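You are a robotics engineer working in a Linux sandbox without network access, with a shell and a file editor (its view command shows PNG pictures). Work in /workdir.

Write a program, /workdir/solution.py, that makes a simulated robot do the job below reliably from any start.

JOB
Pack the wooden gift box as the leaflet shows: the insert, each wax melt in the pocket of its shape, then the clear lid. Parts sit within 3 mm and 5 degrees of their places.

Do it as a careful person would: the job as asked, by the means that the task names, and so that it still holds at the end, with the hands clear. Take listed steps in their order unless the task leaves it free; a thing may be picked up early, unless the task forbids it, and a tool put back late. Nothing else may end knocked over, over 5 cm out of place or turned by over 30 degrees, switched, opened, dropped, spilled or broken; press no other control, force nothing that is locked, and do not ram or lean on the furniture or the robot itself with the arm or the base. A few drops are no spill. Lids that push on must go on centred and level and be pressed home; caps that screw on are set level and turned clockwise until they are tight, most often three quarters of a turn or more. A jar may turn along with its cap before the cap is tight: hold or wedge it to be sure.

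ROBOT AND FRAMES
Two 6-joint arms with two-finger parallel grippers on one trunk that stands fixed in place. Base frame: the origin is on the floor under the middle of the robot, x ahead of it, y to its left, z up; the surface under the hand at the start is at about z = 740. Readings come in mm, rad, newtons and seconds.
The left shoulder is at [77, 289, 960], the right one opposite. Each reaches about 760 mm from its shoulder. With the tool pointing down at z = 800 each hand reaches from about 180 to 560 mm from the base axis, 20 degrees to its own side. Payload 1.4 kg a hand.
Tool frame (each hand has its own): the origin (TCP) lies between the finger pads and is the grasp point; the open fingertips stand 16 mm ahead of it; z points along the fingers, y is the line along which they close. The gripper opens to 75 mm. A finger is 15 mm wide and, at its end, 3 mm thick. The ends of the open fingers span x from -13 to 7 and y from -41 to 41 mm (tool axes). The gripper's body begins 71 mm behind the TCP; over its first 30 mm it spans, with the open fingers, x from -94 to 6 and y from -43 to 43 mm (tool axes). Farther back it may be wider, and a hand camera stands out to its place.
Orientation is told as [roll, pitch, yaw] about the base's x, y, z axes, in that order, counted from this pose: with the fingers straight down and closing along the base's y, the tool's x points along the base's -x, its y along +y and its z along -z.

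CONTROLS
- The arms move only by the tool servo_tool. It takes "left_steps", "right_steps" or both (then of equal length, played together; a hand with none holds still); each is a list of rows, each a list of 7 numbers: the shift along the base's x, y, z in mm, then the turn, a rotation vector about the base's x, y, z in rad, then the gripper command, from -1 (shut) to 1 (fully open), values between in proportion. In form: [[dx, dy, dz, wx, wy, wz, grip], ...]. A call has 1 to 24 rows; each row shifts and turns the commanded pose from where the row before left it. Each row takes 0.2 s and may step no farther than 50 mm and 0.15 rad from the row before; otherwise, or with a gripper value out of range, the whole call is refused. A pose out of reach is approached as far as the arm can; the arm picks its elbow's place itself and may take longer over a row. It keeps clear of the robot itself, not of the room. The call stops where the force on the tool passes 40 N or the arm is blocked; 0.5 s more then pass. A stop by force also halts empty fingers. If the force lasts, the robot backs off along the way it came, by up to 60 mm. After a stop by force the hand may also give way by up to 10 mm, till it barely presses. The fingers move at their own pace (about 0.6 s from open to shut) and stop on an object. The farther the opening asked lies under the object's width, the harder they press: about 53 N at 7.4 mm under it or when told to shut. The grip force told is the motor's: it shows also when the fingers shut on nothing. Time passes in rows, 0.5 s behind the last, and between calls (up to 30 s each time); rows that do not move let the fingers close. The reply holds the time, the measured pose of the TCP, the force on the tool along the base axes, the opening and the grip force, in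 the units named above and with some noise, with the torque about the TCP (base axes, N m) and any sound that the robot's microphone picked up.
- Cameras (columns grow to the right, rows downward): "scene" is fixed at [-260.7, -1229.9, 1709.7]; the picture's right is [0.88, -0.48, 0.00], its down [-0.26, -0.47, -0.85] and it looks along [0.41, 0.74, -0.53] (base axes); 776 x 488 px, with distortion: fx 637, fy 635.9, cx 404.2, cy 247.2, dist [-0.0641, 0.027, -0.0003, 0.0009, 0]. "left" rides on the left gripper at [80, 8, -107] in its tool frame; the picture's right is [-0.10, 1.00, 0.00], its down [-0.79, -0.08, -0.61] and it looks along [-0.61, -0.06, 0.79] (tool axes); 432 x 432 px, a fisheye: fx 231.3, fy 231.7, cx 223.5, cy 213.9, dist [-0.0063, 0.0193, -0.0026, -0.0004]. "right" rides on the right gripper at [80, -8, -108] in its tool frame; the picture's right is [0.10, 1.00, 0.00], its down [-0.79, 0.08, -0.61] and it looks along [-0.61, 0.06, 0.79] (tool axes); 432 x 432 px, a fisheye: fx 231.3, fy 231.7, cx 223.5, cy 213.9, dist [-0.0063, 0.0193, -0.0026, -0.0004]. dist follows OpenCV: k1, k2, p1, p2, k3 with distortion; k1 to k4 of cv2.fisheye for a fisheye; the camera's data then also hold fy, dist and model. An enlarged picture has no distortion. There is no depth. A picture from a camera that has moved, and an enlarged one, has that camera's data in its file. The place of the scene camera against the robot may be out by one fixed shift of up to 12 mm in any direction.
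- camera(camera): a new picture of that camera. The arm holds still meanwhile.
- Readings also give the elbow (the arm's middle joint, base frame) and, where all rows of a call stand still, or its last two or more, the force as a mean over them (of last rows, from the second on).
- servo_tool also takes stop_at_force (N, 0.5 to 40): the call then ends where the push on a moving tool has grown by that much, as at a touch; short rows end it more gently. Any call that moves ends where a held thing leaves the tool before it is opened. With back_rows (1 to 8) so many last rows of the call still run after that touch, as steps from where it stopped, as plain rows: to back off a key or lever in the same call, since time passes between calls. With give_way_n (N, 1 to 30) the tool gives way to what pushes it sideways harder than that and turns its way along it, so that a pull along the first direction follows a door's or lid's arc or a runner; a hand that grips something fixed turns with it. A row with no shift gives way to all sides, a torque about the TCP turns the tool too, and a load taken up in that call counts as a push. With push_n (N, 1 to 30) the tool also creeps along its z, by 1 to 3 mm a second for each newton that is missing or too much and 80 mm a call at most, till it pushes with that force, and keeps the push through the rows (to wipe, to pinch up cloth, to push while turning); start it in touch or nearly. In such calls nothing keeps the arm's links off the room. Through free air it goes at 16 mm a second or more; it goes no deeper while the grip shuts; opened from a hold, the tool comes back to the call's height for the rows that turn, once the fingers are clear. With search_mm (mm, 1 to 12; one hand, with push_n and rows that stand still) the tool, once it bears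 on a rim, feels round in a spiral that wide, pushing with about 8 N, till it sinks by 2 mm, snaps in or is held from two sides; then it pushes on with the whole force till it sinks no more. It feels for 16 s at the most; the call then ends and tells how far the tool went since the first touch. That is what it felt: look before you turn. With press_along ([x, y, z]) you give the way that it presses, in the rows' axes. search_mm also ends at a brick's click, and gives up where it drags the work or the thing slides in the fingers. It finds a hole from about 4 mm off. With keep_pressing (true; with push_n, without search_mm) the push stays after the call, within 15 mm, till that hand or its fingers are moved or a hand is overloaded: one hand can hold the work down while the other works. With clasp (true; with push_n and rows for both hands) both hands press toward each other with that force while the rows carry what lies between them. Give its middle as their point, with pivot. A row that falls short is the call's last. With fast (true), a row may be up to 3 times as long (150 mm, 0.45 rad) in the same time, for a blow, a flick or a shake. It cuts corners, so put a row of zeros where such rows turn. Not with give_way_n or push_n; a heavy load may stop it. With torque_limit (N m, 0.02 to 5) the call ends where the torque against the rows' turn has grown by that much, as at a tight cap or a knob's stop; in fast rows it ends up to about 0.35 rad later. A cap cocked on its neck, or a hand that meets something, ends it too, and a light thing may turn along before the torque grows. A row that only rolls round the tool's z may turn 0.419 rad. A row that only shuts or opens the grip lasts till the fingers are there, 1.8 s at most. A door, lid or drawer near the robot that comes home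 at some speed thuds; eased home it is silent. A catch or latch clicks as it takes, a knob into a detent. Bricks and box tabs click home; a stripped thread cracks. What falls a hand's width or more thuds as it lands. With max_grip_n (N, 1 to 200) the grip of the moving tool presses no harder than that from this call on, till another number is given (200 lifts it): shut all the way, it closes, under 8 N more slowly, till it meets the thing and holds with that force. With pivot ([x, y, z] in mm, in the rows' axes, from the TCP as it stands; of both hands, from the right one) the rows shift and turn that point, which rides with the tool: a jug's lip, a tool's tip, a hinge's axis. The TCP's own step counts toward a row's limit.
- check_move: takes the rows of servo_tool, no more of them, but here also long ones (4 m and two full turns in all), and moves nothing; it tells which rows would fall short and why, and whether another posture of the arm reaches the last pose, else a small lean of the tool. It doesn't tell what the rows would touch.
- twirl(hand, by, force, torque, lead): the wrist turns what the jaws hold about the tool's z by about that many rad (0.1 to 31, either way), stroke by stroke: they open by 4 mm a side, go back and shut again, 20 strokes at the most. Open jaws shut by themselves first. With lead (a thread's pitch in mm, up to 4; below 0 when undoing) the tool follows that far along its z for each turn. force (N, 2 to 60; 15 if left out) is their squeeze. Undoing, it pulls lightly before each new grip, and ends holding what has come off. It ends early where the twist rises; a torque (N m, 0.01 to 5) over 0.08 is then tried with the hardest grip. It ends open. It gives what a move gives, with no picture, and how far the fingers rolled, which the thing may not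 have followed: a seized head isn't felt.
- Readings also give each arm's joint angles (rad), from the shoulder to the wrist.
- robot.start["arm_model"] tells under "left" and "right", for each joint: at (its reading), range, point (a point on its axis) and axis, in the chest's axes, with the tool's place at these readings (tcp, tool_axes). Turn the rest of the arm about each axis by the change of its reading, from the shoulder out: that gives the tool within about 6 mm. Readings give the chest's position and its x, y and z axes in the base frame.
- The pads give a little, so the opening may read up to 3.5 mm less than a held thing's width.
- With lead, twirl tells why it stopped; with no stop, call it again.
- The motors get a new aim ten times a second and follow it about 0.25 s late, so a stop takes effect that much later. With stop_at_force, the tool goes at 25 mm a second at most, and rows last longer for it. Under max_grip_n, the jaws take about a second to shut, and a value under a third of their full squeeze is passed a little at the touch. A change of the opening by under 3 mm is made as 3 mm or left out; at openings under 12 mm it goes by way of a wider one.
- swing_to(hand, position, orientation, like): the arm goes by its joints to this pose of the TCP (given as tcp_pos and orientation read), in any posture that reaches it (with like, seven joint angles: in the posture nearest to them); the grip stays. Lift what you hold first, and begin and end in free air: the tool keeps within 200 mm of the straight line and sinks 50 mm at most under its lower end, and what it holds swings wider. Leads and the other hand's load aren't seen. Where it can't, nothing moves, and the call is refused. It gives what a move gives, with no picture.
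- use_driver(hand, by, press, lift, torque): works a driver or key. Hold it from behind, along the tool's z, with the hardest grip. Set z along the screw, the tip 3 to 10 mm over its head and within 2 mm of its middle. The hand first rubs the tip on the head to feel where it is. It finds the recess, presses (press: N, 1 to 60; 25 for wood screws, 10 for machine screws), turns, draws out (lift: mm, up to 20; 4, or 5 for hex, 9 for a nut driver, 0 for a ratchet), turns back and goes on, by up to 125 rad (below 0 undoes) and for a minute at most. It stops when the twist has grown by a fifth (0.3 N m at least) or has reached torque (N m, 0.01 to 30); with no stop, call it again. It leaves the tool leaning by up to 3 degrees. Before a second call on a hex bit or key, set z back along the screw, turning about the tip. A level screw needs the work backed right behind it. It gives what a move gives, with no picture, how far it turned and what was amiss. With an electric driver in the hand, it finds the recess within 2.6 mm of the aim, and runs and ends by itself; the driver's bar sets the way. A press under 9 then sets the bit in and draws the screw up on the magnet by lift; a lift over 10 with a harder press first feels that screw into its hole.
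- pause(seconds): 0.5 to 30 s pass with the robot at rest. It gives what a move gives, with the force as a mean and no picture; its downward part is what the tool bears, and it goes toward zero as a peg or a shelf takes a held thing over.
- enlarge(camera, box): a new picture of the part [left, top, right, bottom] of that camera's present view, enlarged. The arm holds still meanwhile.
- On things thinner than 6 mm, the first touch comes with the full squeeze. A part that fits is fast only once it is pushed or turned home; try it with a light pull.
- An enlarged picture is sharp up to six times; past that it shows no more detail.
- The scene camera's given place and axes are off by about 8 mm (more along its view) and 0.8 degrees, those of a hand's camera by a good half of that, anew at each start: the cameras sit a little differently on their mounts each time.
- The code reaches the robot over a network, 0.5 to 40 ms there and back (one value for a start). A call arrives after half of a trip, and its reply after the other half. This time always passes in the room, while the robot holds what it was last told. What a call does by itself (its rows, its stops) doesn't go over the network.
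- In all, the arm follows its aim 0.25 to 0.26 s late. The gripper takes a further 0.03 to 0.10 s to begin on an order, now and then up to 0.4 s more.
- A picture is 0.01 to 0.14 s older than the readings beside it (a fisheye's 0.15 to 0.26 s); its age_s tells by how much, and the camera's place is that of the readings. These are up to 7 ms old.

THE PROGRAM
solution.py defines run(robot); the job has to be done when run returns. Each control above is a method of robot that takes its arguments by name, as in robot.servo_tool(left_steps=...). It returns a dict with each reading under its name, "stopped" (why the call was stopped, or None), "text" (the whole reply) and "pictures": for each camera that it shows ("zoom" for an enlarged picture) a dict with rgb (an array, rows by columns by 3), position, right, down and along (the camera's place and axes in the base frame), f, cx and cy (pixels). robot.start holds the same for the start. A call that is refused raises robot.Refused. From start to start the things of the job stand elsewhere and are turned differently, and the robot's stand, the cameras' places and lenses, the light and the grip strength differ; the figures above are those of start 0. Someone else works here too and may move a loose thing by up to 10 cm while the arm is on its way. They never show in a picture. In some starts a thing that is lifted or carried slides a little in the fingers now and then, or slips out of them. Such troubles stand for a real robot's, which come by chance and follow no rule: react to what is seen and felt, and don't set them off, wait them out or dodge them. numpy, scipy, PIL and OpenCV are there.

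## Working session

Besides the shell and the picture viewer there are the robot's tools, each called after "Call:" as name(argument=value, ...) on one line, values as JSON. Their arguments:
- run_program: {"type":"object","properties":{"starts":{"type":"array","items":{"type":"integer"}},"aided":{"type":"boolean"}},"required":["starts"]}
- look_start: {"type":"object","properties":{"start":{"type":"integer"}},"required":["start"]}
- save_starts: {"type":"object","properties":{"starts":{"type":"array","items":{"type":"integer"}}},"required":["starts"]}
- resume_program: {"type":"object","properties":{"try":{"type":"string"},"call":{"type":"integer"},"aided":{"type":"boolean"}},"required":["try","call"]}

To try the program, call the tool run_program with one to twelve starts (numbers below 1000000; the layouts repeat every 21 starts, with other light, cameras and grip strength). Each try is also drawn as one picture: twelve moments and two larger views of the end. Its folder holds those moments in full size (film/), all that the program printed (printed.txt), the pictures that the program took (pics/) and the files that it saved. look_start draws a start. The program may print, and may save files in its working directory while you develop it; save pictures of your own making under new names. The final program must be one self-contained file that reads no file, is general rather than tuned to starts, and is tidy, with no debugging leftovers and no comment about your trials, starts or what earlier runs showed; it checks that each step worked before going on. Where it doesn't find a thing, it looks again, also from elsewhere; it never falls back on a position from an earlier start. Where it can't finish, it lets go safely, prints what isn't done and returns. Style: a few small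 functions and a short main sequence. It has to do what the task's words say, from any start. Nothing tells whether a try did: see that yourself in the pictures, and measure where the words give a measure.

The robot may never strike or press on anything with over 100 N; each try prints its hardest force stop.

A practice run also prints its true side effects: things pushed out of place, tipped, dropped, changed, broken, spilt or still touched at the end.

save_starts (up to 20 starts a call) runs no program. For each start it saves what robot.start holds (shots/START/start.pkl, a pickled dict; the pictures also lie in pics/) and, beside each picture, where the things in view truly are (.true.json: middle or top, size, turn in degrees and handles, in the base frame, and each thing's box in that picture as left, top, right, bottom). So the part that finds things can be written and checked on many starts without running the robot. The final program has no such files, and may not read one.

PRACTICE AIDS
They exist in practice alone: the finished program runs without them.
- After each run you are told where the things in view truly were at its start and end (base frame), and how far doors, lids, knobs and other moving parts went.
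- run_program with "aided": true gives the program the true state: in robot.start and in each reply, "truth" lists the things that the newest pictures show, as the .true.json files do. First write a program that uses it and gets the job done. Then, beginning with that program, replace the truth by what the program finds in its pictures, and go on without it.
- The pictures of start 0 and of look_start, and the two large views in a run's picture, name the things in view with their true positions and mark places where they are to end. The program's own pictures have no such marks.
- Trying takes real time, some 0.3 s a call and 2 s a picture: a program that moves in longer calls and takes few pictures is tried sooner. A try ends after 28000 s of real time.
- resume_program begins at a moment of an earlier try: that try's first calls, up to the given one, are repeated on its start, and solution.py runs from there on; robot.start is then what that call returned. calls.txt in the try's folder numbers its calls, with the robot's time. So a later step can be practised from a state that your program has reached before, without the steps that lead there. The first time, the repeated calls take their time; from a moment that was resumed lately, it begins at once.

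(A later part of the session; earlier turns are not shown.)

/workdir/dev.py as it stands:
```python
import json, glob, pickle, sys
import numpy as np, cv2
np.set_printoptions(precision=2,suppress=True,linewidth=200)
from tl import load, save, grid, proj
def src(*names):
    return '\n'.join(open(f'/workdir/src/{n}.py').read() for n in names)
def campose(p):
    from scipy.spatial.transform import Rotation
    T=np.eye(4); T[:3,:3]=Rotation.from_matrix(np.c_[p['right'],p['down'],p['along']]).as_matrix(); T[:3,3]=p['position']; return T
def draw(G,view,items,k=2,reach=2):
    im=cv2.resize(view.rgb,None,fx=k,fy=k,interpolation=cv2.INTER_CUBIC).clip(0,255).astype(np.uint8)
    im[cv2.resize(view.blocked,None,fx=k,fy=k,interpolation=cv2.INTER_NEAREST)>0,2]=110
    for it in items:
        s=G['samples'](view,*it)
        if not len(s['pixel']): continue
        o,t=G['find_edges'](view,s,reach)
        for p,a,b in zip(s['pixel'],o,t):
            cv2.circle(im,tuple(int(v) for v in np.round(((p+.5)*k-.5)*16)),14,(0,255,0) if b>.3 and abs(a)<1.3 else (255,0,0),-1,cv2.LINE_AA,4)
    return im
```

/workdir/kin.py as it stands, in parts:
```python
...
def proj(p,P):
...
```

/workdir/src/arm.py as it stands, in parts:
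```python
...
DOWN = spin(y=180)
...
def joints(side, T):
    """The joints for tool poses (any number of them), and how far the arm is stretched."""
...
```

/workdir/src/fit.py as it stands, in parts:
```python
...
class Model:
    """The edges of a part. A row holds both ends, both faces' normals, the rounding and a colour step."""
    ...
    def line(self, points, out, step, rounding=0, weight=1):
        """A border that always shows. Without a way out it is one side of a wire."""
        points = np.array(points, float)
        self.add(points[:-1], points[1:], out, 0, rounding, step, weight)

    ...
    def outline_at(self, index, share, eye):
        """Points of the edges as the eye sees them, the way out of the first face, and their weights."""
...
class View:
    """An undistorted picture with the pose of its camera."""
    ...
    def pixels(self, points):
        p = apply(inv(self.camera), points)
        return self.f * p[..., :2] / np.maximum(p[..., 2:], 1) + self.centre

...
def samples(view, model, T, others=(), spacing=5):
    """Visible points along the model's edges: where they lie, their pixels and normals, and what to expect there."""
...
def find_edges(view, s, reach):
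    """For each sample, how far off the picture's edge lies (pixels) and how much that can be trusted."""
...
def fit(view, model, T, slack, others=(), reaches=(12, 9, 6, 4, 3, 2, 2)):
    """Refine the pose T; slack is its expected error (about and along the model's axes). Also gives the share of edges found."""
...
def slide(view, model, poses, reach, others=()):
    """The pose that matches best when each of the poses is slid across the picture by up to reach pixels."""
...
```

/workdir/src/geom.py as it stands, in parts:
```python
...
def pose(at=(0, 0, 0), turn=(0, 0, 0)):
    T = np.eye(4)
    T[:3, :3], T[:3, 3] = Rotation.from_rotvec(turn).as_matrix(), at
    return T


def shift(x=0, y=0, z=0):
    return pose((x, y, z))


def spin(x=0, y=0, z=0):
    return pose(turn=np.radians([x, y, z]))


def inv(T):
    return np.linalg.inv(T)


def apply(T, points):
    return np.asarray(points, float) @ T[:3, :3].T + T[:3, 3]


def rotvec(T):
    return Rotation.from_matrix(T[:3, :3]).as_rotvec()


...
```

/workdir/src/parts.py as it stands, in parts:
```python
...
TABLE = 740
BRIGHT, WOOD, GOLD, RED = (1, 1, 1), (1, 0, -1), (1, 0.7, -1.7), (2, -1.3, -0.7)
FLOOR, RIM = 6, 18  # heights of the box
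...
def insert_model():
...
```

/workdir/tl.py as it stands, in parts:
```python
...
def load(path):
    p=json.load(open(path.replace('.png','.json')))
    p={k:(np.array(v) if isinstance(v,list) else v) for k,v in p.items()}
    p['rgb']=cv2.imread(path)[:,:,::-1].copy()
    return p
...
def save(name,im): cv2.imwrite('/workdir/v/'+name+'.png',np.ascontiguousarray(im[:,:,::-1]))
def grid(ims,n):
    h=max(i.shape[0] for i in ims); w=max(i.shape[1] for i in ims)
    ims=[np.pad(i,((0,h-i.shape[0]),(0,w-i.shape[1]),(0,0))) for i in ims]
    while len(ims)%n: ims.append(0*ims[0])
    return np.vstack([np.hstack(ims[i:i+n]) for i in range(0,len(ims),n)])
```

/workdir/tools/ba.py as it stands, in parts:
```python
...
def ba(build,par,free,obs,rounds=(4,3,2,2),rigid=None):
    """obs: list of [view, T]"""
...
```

```bash
cd /workdir && cat > /tmp/a2.py <<'EOF'
import sys; sys.path.insert(0,'/workdir')
from dev import *
exec(src('geom','fit','parts','arm'))
import time
M=insert_model()
for run in ('008_start13','008_start16'):
    D,J,t=pickle.load(open(f'/workdir/runs/{run}/data.pkl','rb'))
    Tt=shift(t['centre'][0],t['centre'][1],740)@spin(z=t['yaw'])
    out=[];ims=[]
    last=None
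    for tag,side,read,cmd,gap,pic,mount in D:
        if tag=='fing': continue
        v=View(pic,campose(pic))
        T=slide(v,M,[Tt@spin(z=a) for a in(-6,-3,0,3,6)],70)
        T,f=fit(v,M,T,[5,5,5,15,15,15])
        T,f=fit(v,M,T,[5,5,5,15,15,15],reaches=(4,3,2,2))
        Ctrue=Tt@inv(T)@v.camera
        E=inv(read)@Ctrue@inv(mount)   # true tool in the read tool frame (incl. mount error)
        W=Ctrue@inv(mount)@inv(read)
        q=joints(side,read)[0]; qc=joints(side,cmd)[0]
        qt=joints(side,Ctrue@inv(mount))[0]
        print('%-6s %.2f'%(tag,f),'tool',np.degrees(rotvec(E)),E[:3,3],'dq',np.round(1000*(qt-q)),'q',q, 'lag',np.round(1000*(qc-q)))
        out.append((tag,read,cmd,Ctrue,mount,f))
        if tag=='pose': ims.append(draw(globals(),v,[(M,T)],k=1))
    pickle.dump(out,open(f'/tmp/{run}.pkl','wb'))
    save(run,grid(ims,5))
EOF
python3 /tmp/a2.py
```

```text
pose   0.91 tool [ 1.59 -0.82 -2.24] [ 0.96 -0.19  1.79] dq [ 14.  -7.  23. -25. -33. -26.] q [ 0.15  0.75  1.37  0.76 -0.05  0.16] lag [ -6.  21. -13.   5.   8. -15.]
pose   0.92 tool [ 2.13  0.39 -1.9 ] [-0.97 -3.24  2.17] dq [ 11.   0.   9. -22. -39. -21.] q [ 0.18  0.75  1.36  0.78  0.12 -0.49] lag [  3.  16.  -6.  13.  13. -14.]
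pose   0.89 tool [ 0.26 -1.43 -2.48] [ 2.34 -1.97  1.42] dq [ 11. -16.  37. -34. -23. -35.] q [ 0.12  0.75  1.38  0.82 -0.18  0.78] lag [ -7.  10. -18.  14. -12.  13.]
pose   0.86 tool [-0.58 -1.64 -2.42] [ 3.03 -2.91  1.73] dq [ 16. -15.  34. -30. -28. -28.] q [ 0.07  0.75  1.38  0.99 -0.18  1.45] lag [-8.  1.  1.  4.  7. 10.]
pose   0.92 tool [ 1.55  1.58 -1.88] [-0.91 -3.89  1.85] dq [ 14.   1.   9. -25. -38. -18.] q [ 0.23  0.76  1.33  0.96  0.14 -1.14] lag [  4.  18.  -9.   7.  16. -13.]
pose   0.96 tool [ 1.22 -0.6  -2.6 ] [ 0.83 -0.96 -0.28] dq [ 12.  -3.  13. -17. -30. -36.] q [ 0.17  0.51  1.97  0.01 -0.1   0.12] lag [  2. -25.  10. -11. -16.  15.]
pose   0.96 tool [ 1.74  0.66 -2.46] [-2.13 -1.12  2.81] dq [ 19.  -2.   9. -24. -40. -21.] q [ 0.1   0.54  1.79  0.33  0.4  -0.66] lag [ -3.  22. -18.  11.  15. -10.]
pose   0.93 tool [ 0.23 -1.39 -1.85] [-0.67 -3.84 -0.6 ] dq [  4. -14.  27. -27. -22. -35.] q [ 0.21  0.56  1.75  0.41 -0.46  0.8 ] lag [  7.  25. -26.  16. -13.  17.]
pose   0.92 tool [ 1.75 -0.7  -2.19] [-0.06 -0.18  1.97] dq [ 15.  -4.  18. -26. -37. -25.] q [ 0.16  0.56  1.55  0.6  -0.01 -0.  ] lag [ -7.  -7. -24.  17.  14. -14.]
pose   0.96 tool [ 1.72  0.08 -2.38] [ 1.04 -0.18 -0.16] dq [ 16.  -4.  12. -13. -40. -29.] q [ 0.13  0.54  2.   -0.1   0.13 -0.16] lag [-2. 11. -2. -7. 14. -7.]
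j0 6   0.96 tool [ 1.84 -0.3  -2.35] [-0.29 -2.93  0.03] dq [ 10.  -3.  11. -20. -37. -32.] q [ 0.14  0.54  2.01 -0.1   0.13 -0.16] lag [ 7. 12. -7. -0.  7. -7.]
j0 0   0.96 tool [ 1.68 -0.28 -2.62] [-0.66 -0.12  0.13] dq [ 17.  -4.  12. -19. -39. -32.] q [ 0.14  0.54  2.01 -0.1   0.13 -0.16] lag [-4. 11. -7.  0.  5. -4.]
j0 -3  0.95 tool [ 1.63 -0.21 -2.64] [-0.9   0.16 -0.23] dq [ 17.  -5.  10. -15. -38. -32.] q [ 0.13  0.55  2.01 -0.11  0.13 -0.16] lag [-5. 10. -9.  4.  6. -4.]
j0 -6  0.96 tool [ 1.49 -0.24 -2.67] [-0.69  0.52 -0.24] dq [ 17.  -6.  12. -16. -36. -32.] q [ 0.12  0.55  2.01 -0.11  0.13 -0.16] lag [-5.  9. -8.  4.  7. -4.]
j0 0   0.96 tool [ 1.91 -0.33 -2.29] [-0.09 -3.42 -0.48] dq [  9.  -5.  14. -21. -38. -32.] q [ 0.13  0.55  2.01 -0.1   0.13 -0.16] lag [ 6.  9. -6. -0.  5. -4.]
j1 6   0.97 tool [ 1.76 -0.39 -2.41] [-0.62 -2.62 -0.64] dq [ 10.  -6.  13. -20. -36. -33.] q [ 0.13  0.56  2.01 -0.1   0.13 -0.16] lag [ 5. 21. -7.  1.  7. -5.]
j1 0   0.97 tool [ 1.74 -0.21 -2.37] [-0.06 -2.27 -0.06] dq [ 11.  -4.  11. -18. -36. -32.] q [ 0.13  0.56  2.01 -0.11  0.13 -0.16] lag [ 6. -4. -9.  4.  6. -4.]
j1 -3  0.97 tool [ 1.74 -0.25 -2.38] [ 0.11 -2.6   0.11] dq [ 10.  -3.  12. -20. -36. -32.] q [ 0.13  0.56  2.01 -0.11  0.13 -0.16] lag [  5. -15.  -9.   2.   6.  -4.]
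j1 -6  0.97 tool [ 1.75 -0.23 -2.4 ] [ 0.31 -2.39  0.25] dq [ 11.  -3.  12. -20. -36. -32.] q [ 0.13  0.56  2.01 -0.1   0.13 -0.16] lag [  5. -26.  -8.   2.   6.  -4.]
j1 0   0.97 tool [ 1.82 -0.3  -2.32] [-0.18 -2.89 -0.09] dq [ 10.  -4.  12. -20. -37. -31.] q [ 0.13  0.56  2.01 -0.1   0.13 -0.16] lag [ 4. -3. -8.  1.  5. -3.]
j2 6   0.97 tool [ 1.77 -0.46 -2.25] [-0.89 -2.96 -0.  ] dq [ 10.  -4.  12. -22. -35. -30.] q [ 0.13  0.56  2.04 -0.11  0.13 -0.16] lag [ 4. -3. -3.  4.  5. -3.]
j2 0   0.97 tool [ 1.59 -0.07 -2.33] [ 3.52 -1.89 -0.26] dq [ 10.  -5.  24. -25. -33. -32.] q [ 0.13  0.56  2.02 -0.1   0.13 -0.16] lag [  4.  -4. -19.   0.   7.  -4.]
j2 -3  0.97 tool [ 1.8  -0.15 -2.37] [ 0.84 -2.32 -0.1 ] dq [ 11.  -4.  14. -19. -38. -32.] q [ 0.13  0.56  2.01 -0.11  0.13 -0.16] lag [  5.  -3. -23.   3.   4.  -3.]
j2 -6  0.98 tool [ 1.71 -0.24 -2.46] [-0.01 -1.85 -0.15] dq [ 12.  -4.  12. -19. -36. -33.] q [ 0.13  0.56  1.99 -0.11  0.13 -0.16] lag [  6.  -3. -23.   5.   5.  -5.]
j2 0   0.97 tool [ 1.81 -0.73 -2.44] [-3.78 -2.65  0.22] dq [ 12.  -3.   5. -21. -36. -31.] q [ 0.13  0.56  2.   -0.11  0.13 -0.16] lag [ 5. -2.  2.  3.  5. -3.]
j3 6   0.97 tool [ 1.78 -0.32 -2.45] [-0.55 -1.4   0.  ] dq [ 14.  -5.  12. -20. -38. -31.] q [ 0.13  0.56  2.   -0.08  0.14 -0.17] lag [ 7. -3. -2. 27.  4. -2.]
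j3 0   0.97 tool [ 1.75 -0.04 -2.4 ] [ 1.   -2.17 -0.2 ] dq [ 11.  -4.  13. -16. -37. -32.] q [ 0.13  0.56  2.01 -0.09  0.13 -0.16] lag [  4.  -2.  -2. -14.   5.  -4.]
j3 -3  0.97 tool [ 1.69 -0.21 -2.47] [-0.06 -2.06  0.07] dq [ 12.  -3.  11. -17. -36. -33.] q [ 0.13  0.56  2.01 -0.11  0.13 -0.16] lag [  4.  -1.  -4. -13.   6.  -4.]
j3 -6  0.98 tool [ 1.75  0.14 -2.37] [ 1.59 -1.77 -0.45] dq [ 12.  -4.  13. -13. -39. -32.] q [ 0.13  0.56  2.01 -0.14  0.14 -0.16] lag [ 5. -2. -2. -9.  3. -3.]
j3 0   0.98 tool [ 1.88 -0.9  -2.43] [-3.25 -2.35  0.45] dq [ 12.  -4.  10. -29. -38. -31.] q [ 0.13  0.56  2.01 -0.13  0.14 -0.17] lag [ 6. -2. -5. 26.  4. -2.]
j4 6   0.97 tool [ 2.09 -0.24 -2.38] [-0.2  -3.08  0.27] dq [ 12.  -4.  12. -21. -43. -31.] q [ 0.13  0.56  2.01 -0.12  0.2  -0.16] lag [ 4. -2. -4. 12. 12. -3.]
j4 0   0.97 tool [ 1.38 -0.35 -2.42] [-0.47 -1.2   0.45] dq [ 11.  -3.  11. -20. -30. -32.] q [ 0.13  0.56  2.01 -0.12  0.16 -0.16] lag [  4.  -1.  -5.  12. -16.  -3.]
j4 -3  0.97 tool [ 1.35 -0.32 -2.42] [-0.42 -0.84  0.04] dq [ 12.  -4.  11. -18. -30. -32.] q [ 0.13  0.56  2.01 -0.12  0.12 -0.16] lag [  4.  -1.  -5.  14. -16.  -3.]
j4 -6  0.96 tool [ 1.35 -0.36 -2.39] [-0.35 -0.82 -0.34] dq [ 12.  -5.  13. -19. -30. -32.] q [ 0.13  0.56  2.01 -0.12  0.09 -0.16] lag [  5.  -2.  -4.  13. -19.  -3.]
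j4 0   0.96 tool [ 2.29 -0.26 -2.32] [-0.15 -3.79 -0.41] dq [ 11.  -5.  13. -21. -46. -31.] q [ 0.13  0.56  2.01 -0.11  0.12 -0.17] lag [ 4. -2. -3.  9. 18. -2.]
j5 6   0.96 tool [ 1.8  -0.43 -2.69] [-0.21 -2.4  -0.2 ] dq [ 12.  -5.  13. -20. -38. -36.] q [ 0.13  0.56  2.01 -0.11  0.13 -0.09] lag [ 4. -2. -4.  9.  7. 17.]
j5 0   0.97 tool [ 1.83 -0.3  -2.17] [-0.29 -1.36 -0.01] dq [ 14.  -4.  13. -20. -39. -26.] q [ 0.13  0.56  2.01 -0.11  0.13 -0.16] lag [ 6. -2. -5. 10.  5. -9.]
j5 -3  0.95 tool [ 1.76 -0.17 -2.09] [-0.62 -1.37 -0.15] dq [ 13.  -4.  10. -17. -38. -25.] q [ 0.13  0.56  2.01 -0.12  0.13 -0.2 ] lag [ 5. -1. -7. 13.  6. -9.]
j5 -6  0.97 tool [ 1.83 -0.11 -2.11] [-0.41 -1.79 -0.38] dq [ 13.  -5.  11. -18. -38. -26.] q [ 0.13  0.56  2.01 -0.11  0.13 -0.25] lag [  4.  -2.  -5.   9.   6. -11.]
j5 0   0.96 tool [ 1.77 -0.2  -3.11] [-0.39 -1.98 -0.05] dq [ 14.  -4.  11. -18. -38. -43.] q [ 0.13  0.56  2.01 -0.11  0.13 -0.18] lag [ 6. -1. -6. 10.  5. 18.]
pose   0.94 tool [ 1.15  1.46 -3.25] [ 0.89 -0.98  0.8 ] dq [  6.  33. -56.  55. -10. -47.] q [ 0.43  0.78  1.32  0.81 -0.12  0.42] lag [ -3.  22. -27.   4.  15. -10.]
pose   0.93 tool [ 0.2   1.87 -2.4 ] [ 2.26 -4.26  0.19] dq [ -2.  26. -44.  50. -11. -45.] q [ 0.46  0.78  1.3   0.8   0.05 -0.22] lag [  5.  23. -14.  -1.  13. -10.]
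pose   0.96 tool [ 1.19  0.66 -3.57] [-0.39  0.06  0.89] dq [  2.  37. -62.  50.  -1. -55.] q [ 0.4   0.78  1.32  0.91 -0.21  1.07] lag [ -4.   7.  -9.   9. -19.  11.]
pose   0.93 tool [ 1.64 -0.51 -3.46] [-1.09  1.83  1.08] dq [ -2.  48. -81.  63.  -5. -58.] q [ 0.36  0.78  1.36  1.04 -0.17  1.74] lag [ -3. -26.  10.   8.   3.  17.]
pose   0.87 tool [-1.    1.43 -2.22] [ 4.53 -2.53 -0.35] dq [ -5.  22. -38.  46.  -8. -48.] q [ 0.51  0.82  1.23  0.97  0.13 -0.87] lag [  6.  28. -24.  15.   9.  -6.]
pose   0.96 tool [ 0.67  1.51 -3.83] [ 3.16 -3.87  3.49] dq [ -2.  22. -27.  35.  -1. -60.] q [ 0.49  0.55  1.88  0.11 -0.3   0.39] lag [  9. -26.  10. -20. -17.  11.]
pose   0.97 tool [-0.26  1.57 -2.55] [ 3.31 -0.92  1.35] dq [  3.  13. -20.  34.  -8. -48.] q [ 0.42  0.54  1.81  0.22  0.24 -0.38] lag [ -4.  19. -17.  13.  15.  -4.]
pose   0.96 tool [ 1.21  0.26 -3.81] [-2.03 -1.28  2.98] dq [ -4.  29. -47.  40.  -4. -58.] q [ 0.51  0.65  1.58  0.66 -0.55  1.14] lag [  7.  30. -29.  19. -20.  14.]
pose   0.95 tool [ 0.94  1.46 -3.17] [ 1.74 -0.65  2.65] dq [  8.  29. -39.  40. -13. -45.] q [ 0.45  0.61  1.49  0.65 -0.12  0.26] lag [ -1. -20. -20.  11.   6.  -5.]
pose   0.97 tool [ 0.37  2.06 -3.19] [ 5.7  -3.02  1.69] dq [  1.  15. -22.  43.  -5. -52.] q [ 0.46  0.58  1.96 -0.08 -0.08  0.09] lag [  2.   3.  -0. -12.  10.  -6.]
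j0 6   0.97 tool [ 0.53  1.68 -3.03] [ 3.76 -5.52  2.4 ] dq [ -5.  16. -23.  37.  -4. -54.] q [ 0.47  0.57  1.97 -0.09 -0.08  0.09] lag [ 7.  4. -2. -8.  6. -5.]
j0 0   0.97 tool [ 0.37  1.54 -3.43] [ 3.69 -1.54  1.97] dq [  5.  15. -22.  34.  -8. -54.] q [ 0.46  0.58  1.97 -0.09 -0.07  0.08] lag [-3.  3. -1. -9.  1.  1.]
j0 -3  0.97 tool [ 0.13  1.65 -3.46] [ 3.97 -0.24  1.83] dq [  7.  15. -23.  37.  -5. -53.] q [ 0.46  0.58  1.97 -0.09 -0.07  0.08] lag [-4.  3. -3. -6.  3.  2.]
j0 -6  0.94 tool [ 0.22  1.62 -3.4 ] [ 3.79 -0.45  2.01] dq [  6.  15. -23.  37.  -6. -52.] q [ 0.45  0.57  1.97 -0.09 -0.07  0.08] lag [-7.  4. -4. -5.  2.  3.]
j0 0   0.96 tool [ 0.47  1.58 -3.18] [ 3.66 -3.99  2.12] dq [ -1.  15. -22.  35.  -6. -54.] q [ 0.46  0.58  1.97 -0.09 -0.07  0.08] lag [ 5.  3. -3. -7.  2.  1.]
j1 6   0.96 tool [ 0.42  1.58 -3.15] [ 3.09 -4.13  1.74] dq [ -2.  13. -23.  38.  -5. -54.] q [ 0.46  0.58  1.97 -0.09 -0.07  0.08] lag [ 4. 26. -5. -3.  3.  1.]
j1 0   0.95 tool [ 0.47  1.56 -3.08] [ 3.64 -3.95  2.13] dq [ -1.  15. -21.  34.  -6. -52.] q [ 0.46  0.58  1.97 -0.09 -0.07  0.08] lag [ 5.  2. -3. -7.  2.  3.]
j1 -3  0.95 tool [ 0.51  1.65 -3.17] [ 4.17 -4.02  2.52] dq [ -1.  16. -22.  35.  -7. -54.] q [ 0.46  0.57  1.97 -0.09 -0.07  0.08] lag [ 5. -8. -4. -6.  1.  2.]
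j1 -6  0.95 tool [ 0.5   1.64 -3.19] [ 4.39 -3.87  2.69] dq [ -0.  17. -21.  34.  -7. -54.] q [ 0.46  0.57  1.97 -0.09 -0.07  0.08] lag [  5. -19.  -3.  -7.   1.   2.]
j1 0   0.94 tool [ 0.47  1.56 -3.1 ] [ 3.88 -4.03  2.27] dq [ -1.  15. -20.  33.  -6. -53.] q [ 0.46  0.57  1.97 -0.09 -0.07  0.08] lag [ 4.  3. -2. -7.  2.  2.]
j2 6   0.94 tool [ 0.48  1.15 -3.  ] [ 0.43 -4.05  2.17] dq [ -2.  14. -27.  33.  -6. -52.] q [ 0.46  0.58  2.   -0.09 -0.07  0.08] lag [ 3.  3. -1. -5.  2.  2.]
j2 0   0.96 tool [ 0.48  1.57 -3.07] [ 3.78 -3.95  2.19] dq [ -1.  15. -21.  34.  -6. -52.] q [ 0.46  0.57  1.99 -0.09 -0.07  0.08] lag [  3.   4. -21.  -4.   2.   3.]
j2 -3  0.96 tool [ 0.45  1.73 -3.16] [ 4.83 -3.86  2.1 ] dq [ -1.  15. -20.  35.  -6. -53.] q [ 0.46  0.58  1.96 -0.09 -0.07  0.08] lag [  3.   3. -18.  -5.   2.   2.]
j2 -6  0.98 tool [ 0.5   1.67 -3.15] [ 4.96 -3.64  2.09] dq [  0.  14. -18.  34.  -7. -53.] q [ 0.46  0.58  1.95 -0.09 -0.07  0.08] lag [  5.   3. -17.  -5.  -0.   3.]
j2 0   0.98 tool [ 0.45  1.32 -3.12] [ 0.93 -3.59  2.16] dq [ -1.  15. -28.  37.  -6. -53.] q [ 0.46  0.57  1.96 -0.09 -0.07  0.08] lag [ 3.  3.  0. -2.  1.  3.]
j3 6   0.96 tool [ 0.28  1.4  -3.15] [ 2.56 -3.9   2.29] dq [ -2.  15. -23.  33.  -2. -55.] q [ 0.46  0.57  1.97 -0.07 -0.08  0.08] lag [ 1.  4. -2. 22.  5.  1.]
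j3 0   0.96 tool [ 0.47  1.52 -3.11] [ 3.85 -3.76  2.13] dq [ -0.  14. -20.  32.  -6. -53.] q [ 0.46  0.58  1.96 -0.08 -0.07  0.08] lag [  3.   3.  -0. -19.   1.   3.]
j3 -3  0.97 tool [ 0.42  1.8  -3.27] [ 4.83 -3.69  1.82] dq [ -0.  14. -20.  38.  -5. -55.] q [ 0.46  0.58  1.96 -0.1  -0.07  0.08] lag [  3.   3.   0. -20.   2.   1.]
j3 -6  0.97 tool [ 0.47  1.99 -3.19] [ 5.41 -3.56  1.72] dq [  0.  14. -22.  43.  -6. -53.] q [ 0.46  0.58  1.97 -0.13 -0.07  0.08] lag [  3.   3.  -2. -14.   1.   3.]
j3 0   0.98 tool [ 0.35  1.19 -3.15] [ 2.05 -3.56  2.45] dq [ -1.  14. -22.  28.  -4. -54.] q [ 0.46  0.58  1.97 -0.12 -0.07  0.08] lag [ 2.  3. -2. 20.  3.  2.]
j4 6   0.97 tool [ 0.83  1.54 -3.07] [ 3.41 -5.18  2.1 ] dq [ -1.  14. -22.  35. -12. -54.] q [ 0.46  0.57  1.97 -0.1  -0.02  0.08] lag [ 2.  3. -2.  9. 16.  2.]
j4 0   0.97 tool [ 0.27  1.56 -3.15] [ 3.63 -2.77  1.98] dq [  1.  14. -21.  35.  -4. -53.] q [ 0.46  0.58  1.97 -0.1  -0.05  0.08] lag [  3.   3.  -2.   7. -17.   3.]
j4 -3  0.97 tool [ 0.07  1.56 -3.29] [ 3.69 -2.24  2.06] dq [  1.  14. -21.  34.   0. -54.] q [ 0.46  0.58  1.97 -0.1  -0.09  0.08] lag [  3.   3.  -2.   8. -19.   1.]
j4 -6  0.96 tool [-0.29  1.52 -3.28] [ 3.45 -1.43  2.3 ] dq [ -0.  15. -22.  34.   7. -54.] q [ 0.46  0.58  1.97 -0.1  -0.13  0.08] lag [  2.   3.  -3.   8. -11.   2.]
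j4 0   0.97 tool [ 0.73  1.58 -3.23] [ 3.52 -5.02  2.21] dq [ -2.  15. -22.  36. -10. -55.] q [ 0.46  0.58  1.97 -0.1  -0.09  0.08] lag [ 0.  3. -2.  7. 19.  1.]
j5 6   0.97 tool [ 0.59  1.52 -3.5 ] [ 3.41 -4.1   2.3 ] dq [  0.  15. -23.  35.  -7. -59.] q [ 0.46  0.57  1.97 -0.1  -0.08  0.16] lag [ 2.  3. -3.  6.  7. 15.]
j5 0   0.97 tool [ 0.54  1.59 -2.9 ] [ 3.75 -2.8   2.07] dq [  2.  15. -22.  36.  -9. -47.] q [ 0.46  0.58  1.97 -0.1  -0.07  0.09] lag [ 4.  3. -3.  6.  3. -4.]
j5 -3  0.96 tool [ 0.41  1.55 -3.04] [ 3.85 -3.06  2.2 ] dq [  1.  15. -21.  33.  -7. -50.] q [ 0.46  0.58  1.97 -0.1  -0.08  0.05] lag [  2.   3.  -1.   3.   4. -12.]
j5 -6  0.82 tool [-0.23  1.55 -2.95] [ 3.86 -3.86  2.68] dq [ -6.  16. -21.  32.   7. -54.] q [ 0.46  0.57  1.97 -0.1  -0.08  0.01] lag [  2.   4.  -4.   6.   4. -13.]
j5 0   0.97 tool [ 0.47  1.66 -3.93] [ 3.93 -3.66  2.17] dq [  1.  15. -22.  37.  -8. -65.] q [ 0.46  0.57  1.97 -0.1  -0.07  0.07] lag [ 3.  3. -3.  6.  2. 16.]
```

```bash
cd /workdir
cat > /tmp/a3.py <<'EOF'
import sys; sys.path.insert(0,'/workdir')
from dev import *
exec(src('geom','fit','parts','arm'))
ims=[]
for run in ('008_start13','008_start16'):
    D,J,t=pickle.load(open(f'/workdir/runs/{run}/data.pkl','rb'))
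    for tag,side,read,cmd,gap,pic,mount in D:
        if tag!='fing': continue
        v=View(pic,mount); im=pic['rgb'].copy()
        for s in(-1,1):
            for x,z in[(7,16),(-8,16),(7,-10),(-13,11)]:
                p=v.pixels(np.array([[x,s*gap/2,z]]))[0]; cv2.circle(im,tuple(int(a) for a in np.round(p)),2,(255,0,0),-1)
        ims.append(im); print(side,gap,pic['f'],pic['cx'],pic['cy'],im.shape)
save('f',grid(ims,4))
EOF
python3 /tmp/a3.py
```

```text
left 75.0 466.0 211.9 272.7 (432, 432, 3)
right 75.0 466.0 211.9 272.7 (432, 432, 3)
right 38.1 466.0 211.9 272.7 (432, 432, 3)
right 14.9 466.0 211.9 272.7 (432, 432, 3)
left 75.0 466.0 211.9 272.7 (432, 432, 3)
right 75.0 466.0 211.9 272.7 (432, 432, 3)
right 38.1 466.0 211.9 272.7 (432, 432, 3)
right 14.9 466.0 211.9 272.7 (432, 432, 3)
```

View /workdir/v/f.png

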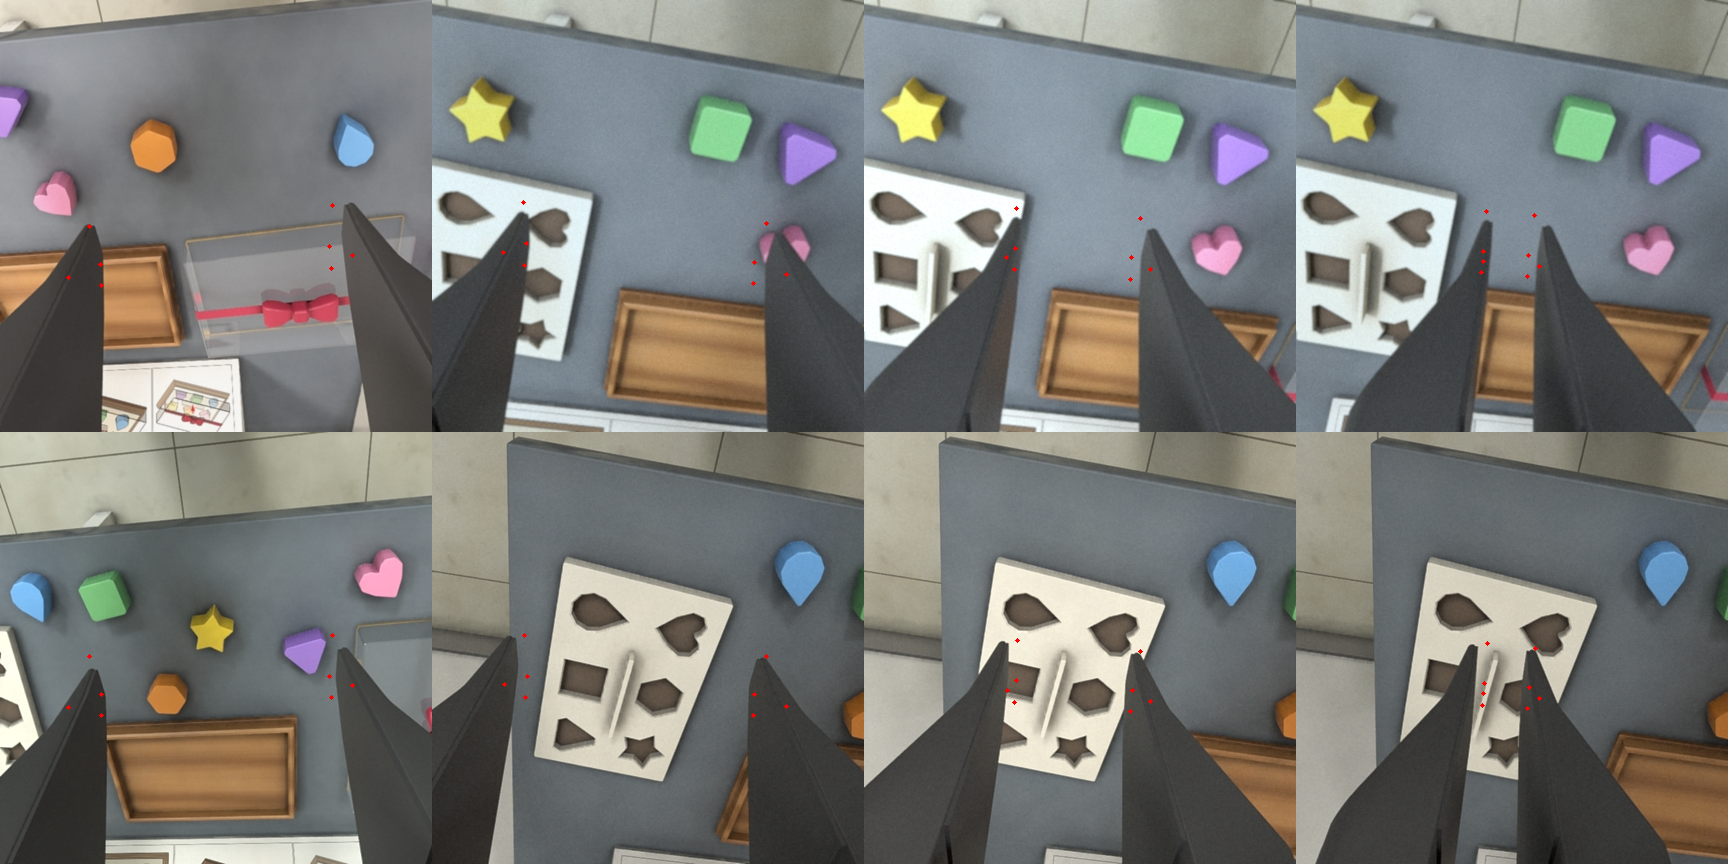

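```bash
cd /workdir && cat > /tmp/a3.py <<'EOF'
import sys; sys.path.insert(0,'/workdir')
from dev import *
exec(src('geom','fit','parts','arm'))
D,J,t=pickle.load(open(f'/workdir/runs/008_start16/data.pkl','rb'))
D2,J,t=pickle.load(open(f'/workdir/runs/008_start13/data.pkl','rb'))
ims=[]
for d,(x,y) in [(D[0],(95,240)),(D[0],(345,215)),(D[2],(140,210)),(D[2],(272,220)),(D[3],(178,215)),(D[3],(236,218))]:
    im=d[5]['rgb'][y-15:y+85,x-40:x+40]
    im=(255*(im/255.)**.5).astype(np.uint8)
    ims.append(cv2.resize(im,None,fx=3,fy=3,interpolation=cv2.INTER_CUBIC))
a=grid(ims,6)
b=grid([(255*(load(f)['rgb']/255.)**.6).astype(np.uint8) for f in ['shots/0/pics/000_left.png','shots/0/pics/000_right.png','shots/4/pics/000_right.png']],3)
save('f',grid([a,b],1))
EOF
python3 /tmp/a3.py
```

```text
(no output)
```

View /workdir/v/f.png

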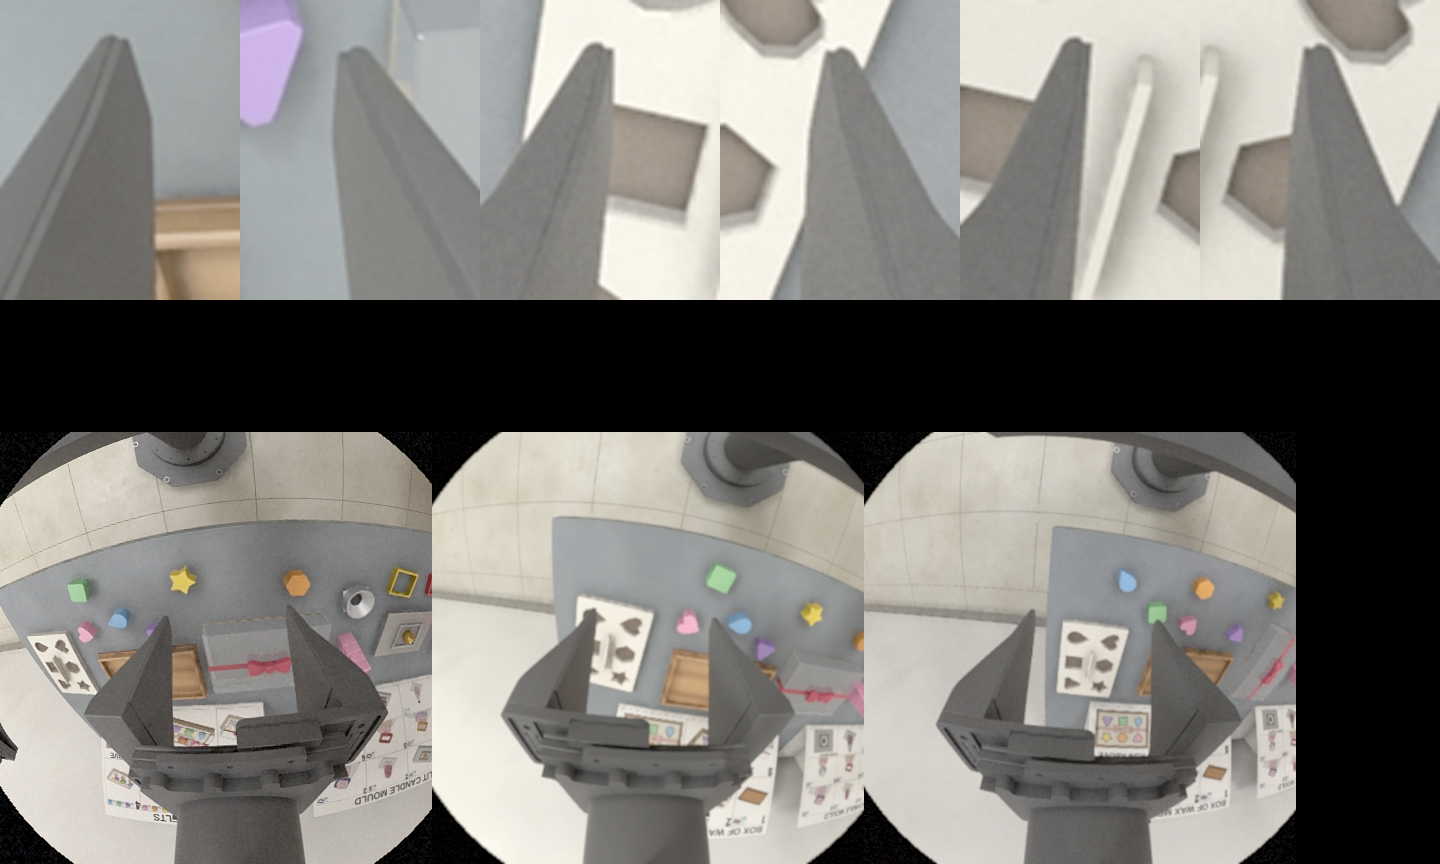

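```bash
cd /workdir && cat > /tmp/a4.py <<'EOF'
import sys; sys.path.insert(0,'/workdir')
from dev import *
exec(src('geom','fit','parts','arm'))
from scipy.optimize import least_squares
def pts(p): return np.array([(-8-p[0],0,16-22),(p[1],0,16),(p[2],0,16),(7,p[3],16),(p[4],p[5],-4),(p[6],p[7],-20)])
def fm(p,gap):
    m=Model()
    for s in(1,-1):
        P=(pts(p)+[0,gap/2,0])*[1,s,1]
        for i,out in enumerate([(0,-s,0),(0,-s,0),(1,0,1),(0,s,0),(0,s,0)]): m.line(P[i:i+2],out,(-1,-1,-1))
    return m
p=np.array([22,-8,7,3,7,7,7,14.])
obs=[];k=-1
for run in ('008_start13','008_start16'):
    D,J,t=pickle.load(open(f'/workdir/runs/{run}/data.pkl','rb'))
    for i,(tag,side,read,cmd,gap,pic,mount) in enumerate(D[:4]):
        if i<2: k+=1
        obs.append((View(pic,mount),gap,k))
Ts=[]
for v,gap,k in obs:
    if gap>70:
        T=slide(v,fm(p,gap),[np.eye(4)],25); T,f=fit(v,fm(p,gap),T,[.5,.5,.5,4,4,4],reaches=(8,6,4,3)); Ts.append(T); print(f,T[:3,3])
x=np.r_[p,np.concatenate([np.r_[rotvec(T),T[:3,3]] for T in Ts])]
for reach in(8,6,4,3,2,2):
    S=[]
    for v,gap,k in obs:
        e=x[8+6*k:][:6]; s=samples(v,fm(x[:8],gap),pose(e[3:],e[:3]),spacing=3); o,t=find_edges(v,s,reach); s['aim']=s['pixel']+o[:,None]*s['normal']; s['w']=t; S.append(s)
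    def res(x):
        r=[]
        for (v,gap,k),s in zip(obs,S):
            e=x[8+6*k:][:6]; T=pose(e[3:],e[:3]); P=fm(x[:8],gap).outline_at(s['index'],s['share'],apply(inv(T),v.camera[:3,3]))[0]
            r.append(((s['aim']-v.pixels(apply(T,P)))*s['normal']).sum(1)*s['w']/.5)
        return np.r_[np.concatenate(r),(x[:8]-p)/3,(x[8:].reshape(-1,6)/[.006,.006,.006,3,3,3]).ravel()]
    o=least_squares(res,x,loss='cauchy',f_scale=reach/2); x=o.x
    print(reach,x[:8],np.median(abs(o.fun)))
print(x[8:].reshape(-1,6)*[57,57,57,1,1,1])
save('f',grid([draw(globals(),v,[(fm(x[:8],gap),pose(x[11+6*k:][:3],x[8+6*k:][:3]))],k=2)[350:700] for v,gap,k in obs[2:]],2))
EOF
python3 /tmp/a4.py
```

```text
0.3564356435643564 [ 0.04  3.23 -1.41]
0.4 [-3.38  3.44 -2.74]
0.47058823529411764 [-3.5   1.41 -5.12]
0.39 [-1.38 -2.78 -1.73]
8 [13.41 -5.88  7.14  2.85  5.39  7.06  6.82 10.77] 0.8242802864689552
6 [14.98 -5.28  6.61  2.74  5.68  6.8   6.93 10.77] 0.5788587691890834
4 [14.88 -5.08  6.41  2.68  5.72  6.8   6.96 10.66] 0.5471537612032404
3 [14.9  -4.97  6.33  2.65  5.73  6.79  6.88 10.68] 0.5488214851779767
2 [14.92 -4.86  6.3   2.65  5.78  6.79  6.71 10.82] 0.5190517285412907
2 [14.92 -4.85  6.28  2.64  5.77  6.79  6.73 10.82] 0.515539678353887
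[[-0.21  0.02 -0.07  2.4   2.64 -2.9 ]
 [ 0.37 -0.14  0.17 -0.5   2.19 -4.3 ]
 [-0.17  0.17 -0.05 -3.92  1.64 -0.96]
 [ 0.1   0.07  0.23 -0.54 -2.65 -0.01]]
```

View /workdir/v/f.png

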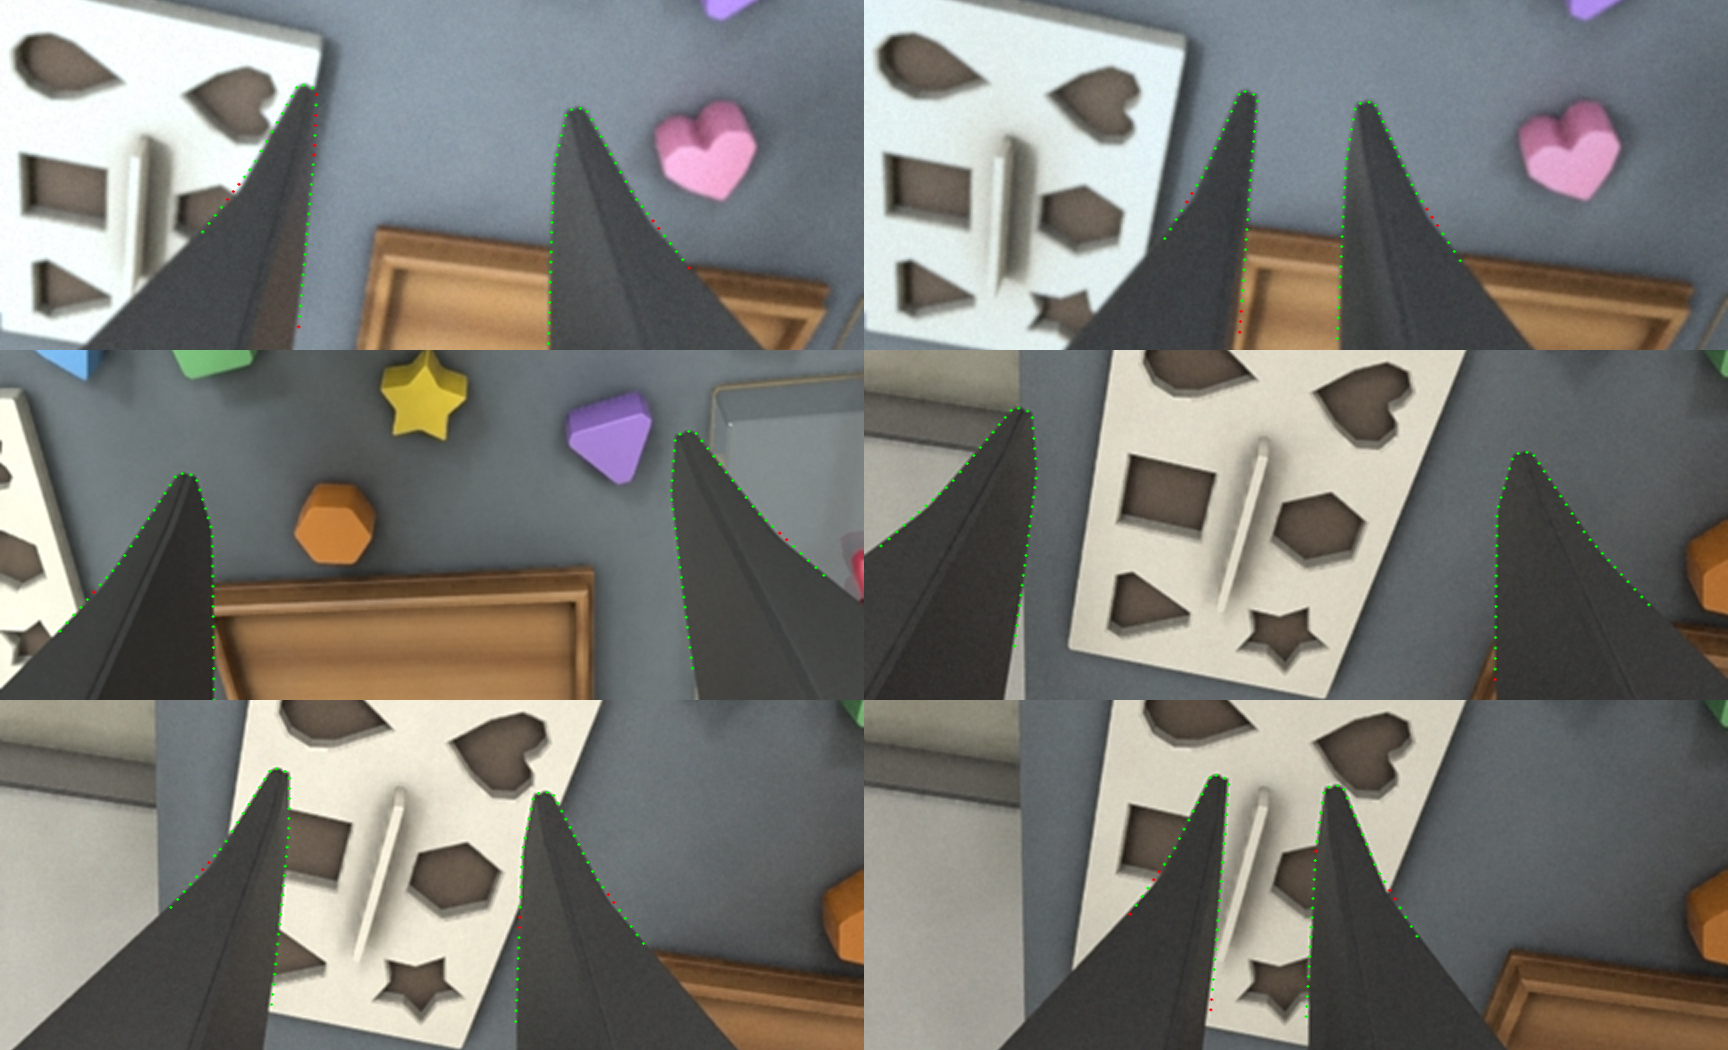

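```bash
cd /workdir && cat >> src/parts.py <<'EOF'


FINGER = np.array([(-22.9, 0, -6), (-4.85, 0, 16), (6.3, 0, 16), (7, 2.65, 16), (5.9, 6.5, -4), (6.7, 10.8, -20)])  # tool frame


def fingers_model(gap):
    model = Model()
    for side in (1, -1):
        points = (FINGER + [0, gap / 2, 0]) * [1, side, 1]
        for k, out in enumerate([(0, -side, 0), (0, -side, 0), (1, 0, 1), (0, side, 0), (0, side, 0)]):
            model.line(points[k:k + 2], out, DARK)
    return model
EOF
sed -i 's/^BRIGHT, WOOD, GOLD, RED = (1, 1, 1), /BRIGHT, DARK, WOOD, GOLD, RED = (1, 1, 1), (-1, -1, -1), /' src/parts.py
cat > /tmp/a5.py <<'EOF'
import sys; sys.path.insert(0,'/workdir')
from dev import *
exec(src('geom','fit','parts','arm'))
R=[]
for n in range(20):
    st=pickle.load(open(f'shots/{n}/start.pkl','rb'))
    for side in('left','right'):
        p=load(f'shots/{n}/pics/000_{side}.png')
        T=np.eye(4); T[:3,:3]=Rotation.from_euler('xyz',st[side+'_orientation']).as_matrix(); T=T@DOWN; T[:3,3]=st[side+'_tcp_pos']
        C=campose(p); u,v=np.meshgrid(np.arange(432),np.arange(432)); P=apply(C,np.stack([(u-212)/466,(v-272)/466,1+0*u],-1)*100)
        uv=proj(p,P).astype(np.float32); pic=dict(rgb=cv2.remap(p['rgb'],uv[...,0],uv[...,1],cv2.INTER_CUBIC),f=466,cx=212,cy=272)
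        V=View(pic,inv(T)@C); m=fingers_model(st[side+'_finger_gap'])
        E=slide(V,m,[shift(z=z) for z in(-5,0,5)],30); E,f=fit(V,m,E,[.4,.4,.4,4,4,4],reaches=(8,6,4,3,2,2))
        R.append(np.r_[E[:3,3],np.degrees(rotvec(E)),f])
R=np.array(R); print(R.mean(0),R.std(0),R.min(0),R.max(0),sep='\n'); print(R[::2].mean(0),R[1::2].mean(0))
ims=[load(f'runs/007_start9/pics/{n}_zoom.png')['rgb'] for n in(148,149,155,156,161,162,168)]
save('f',grid(ims,4))
EOF
python3 /tmp/a5.py
```

```text
[ 0.07 -0.02 -1.45  0.04  0.01 -0.01  0.8 ]
[3.33 2.25 3.76 0.89 1.7  0.68 0.12]
[-7.3  -4.5  -9.16 -1.74 -3.62 -1.43  0.45]
[5.73 4.39 6.57 1.72 3.57 1.37 0.99]
[-0.8   0.1  -1.3   0.02 -0.4  -0.04  0.77] [ 0.93 -0.15 -1.61  0.06  0.41  0.02  0.82]
```

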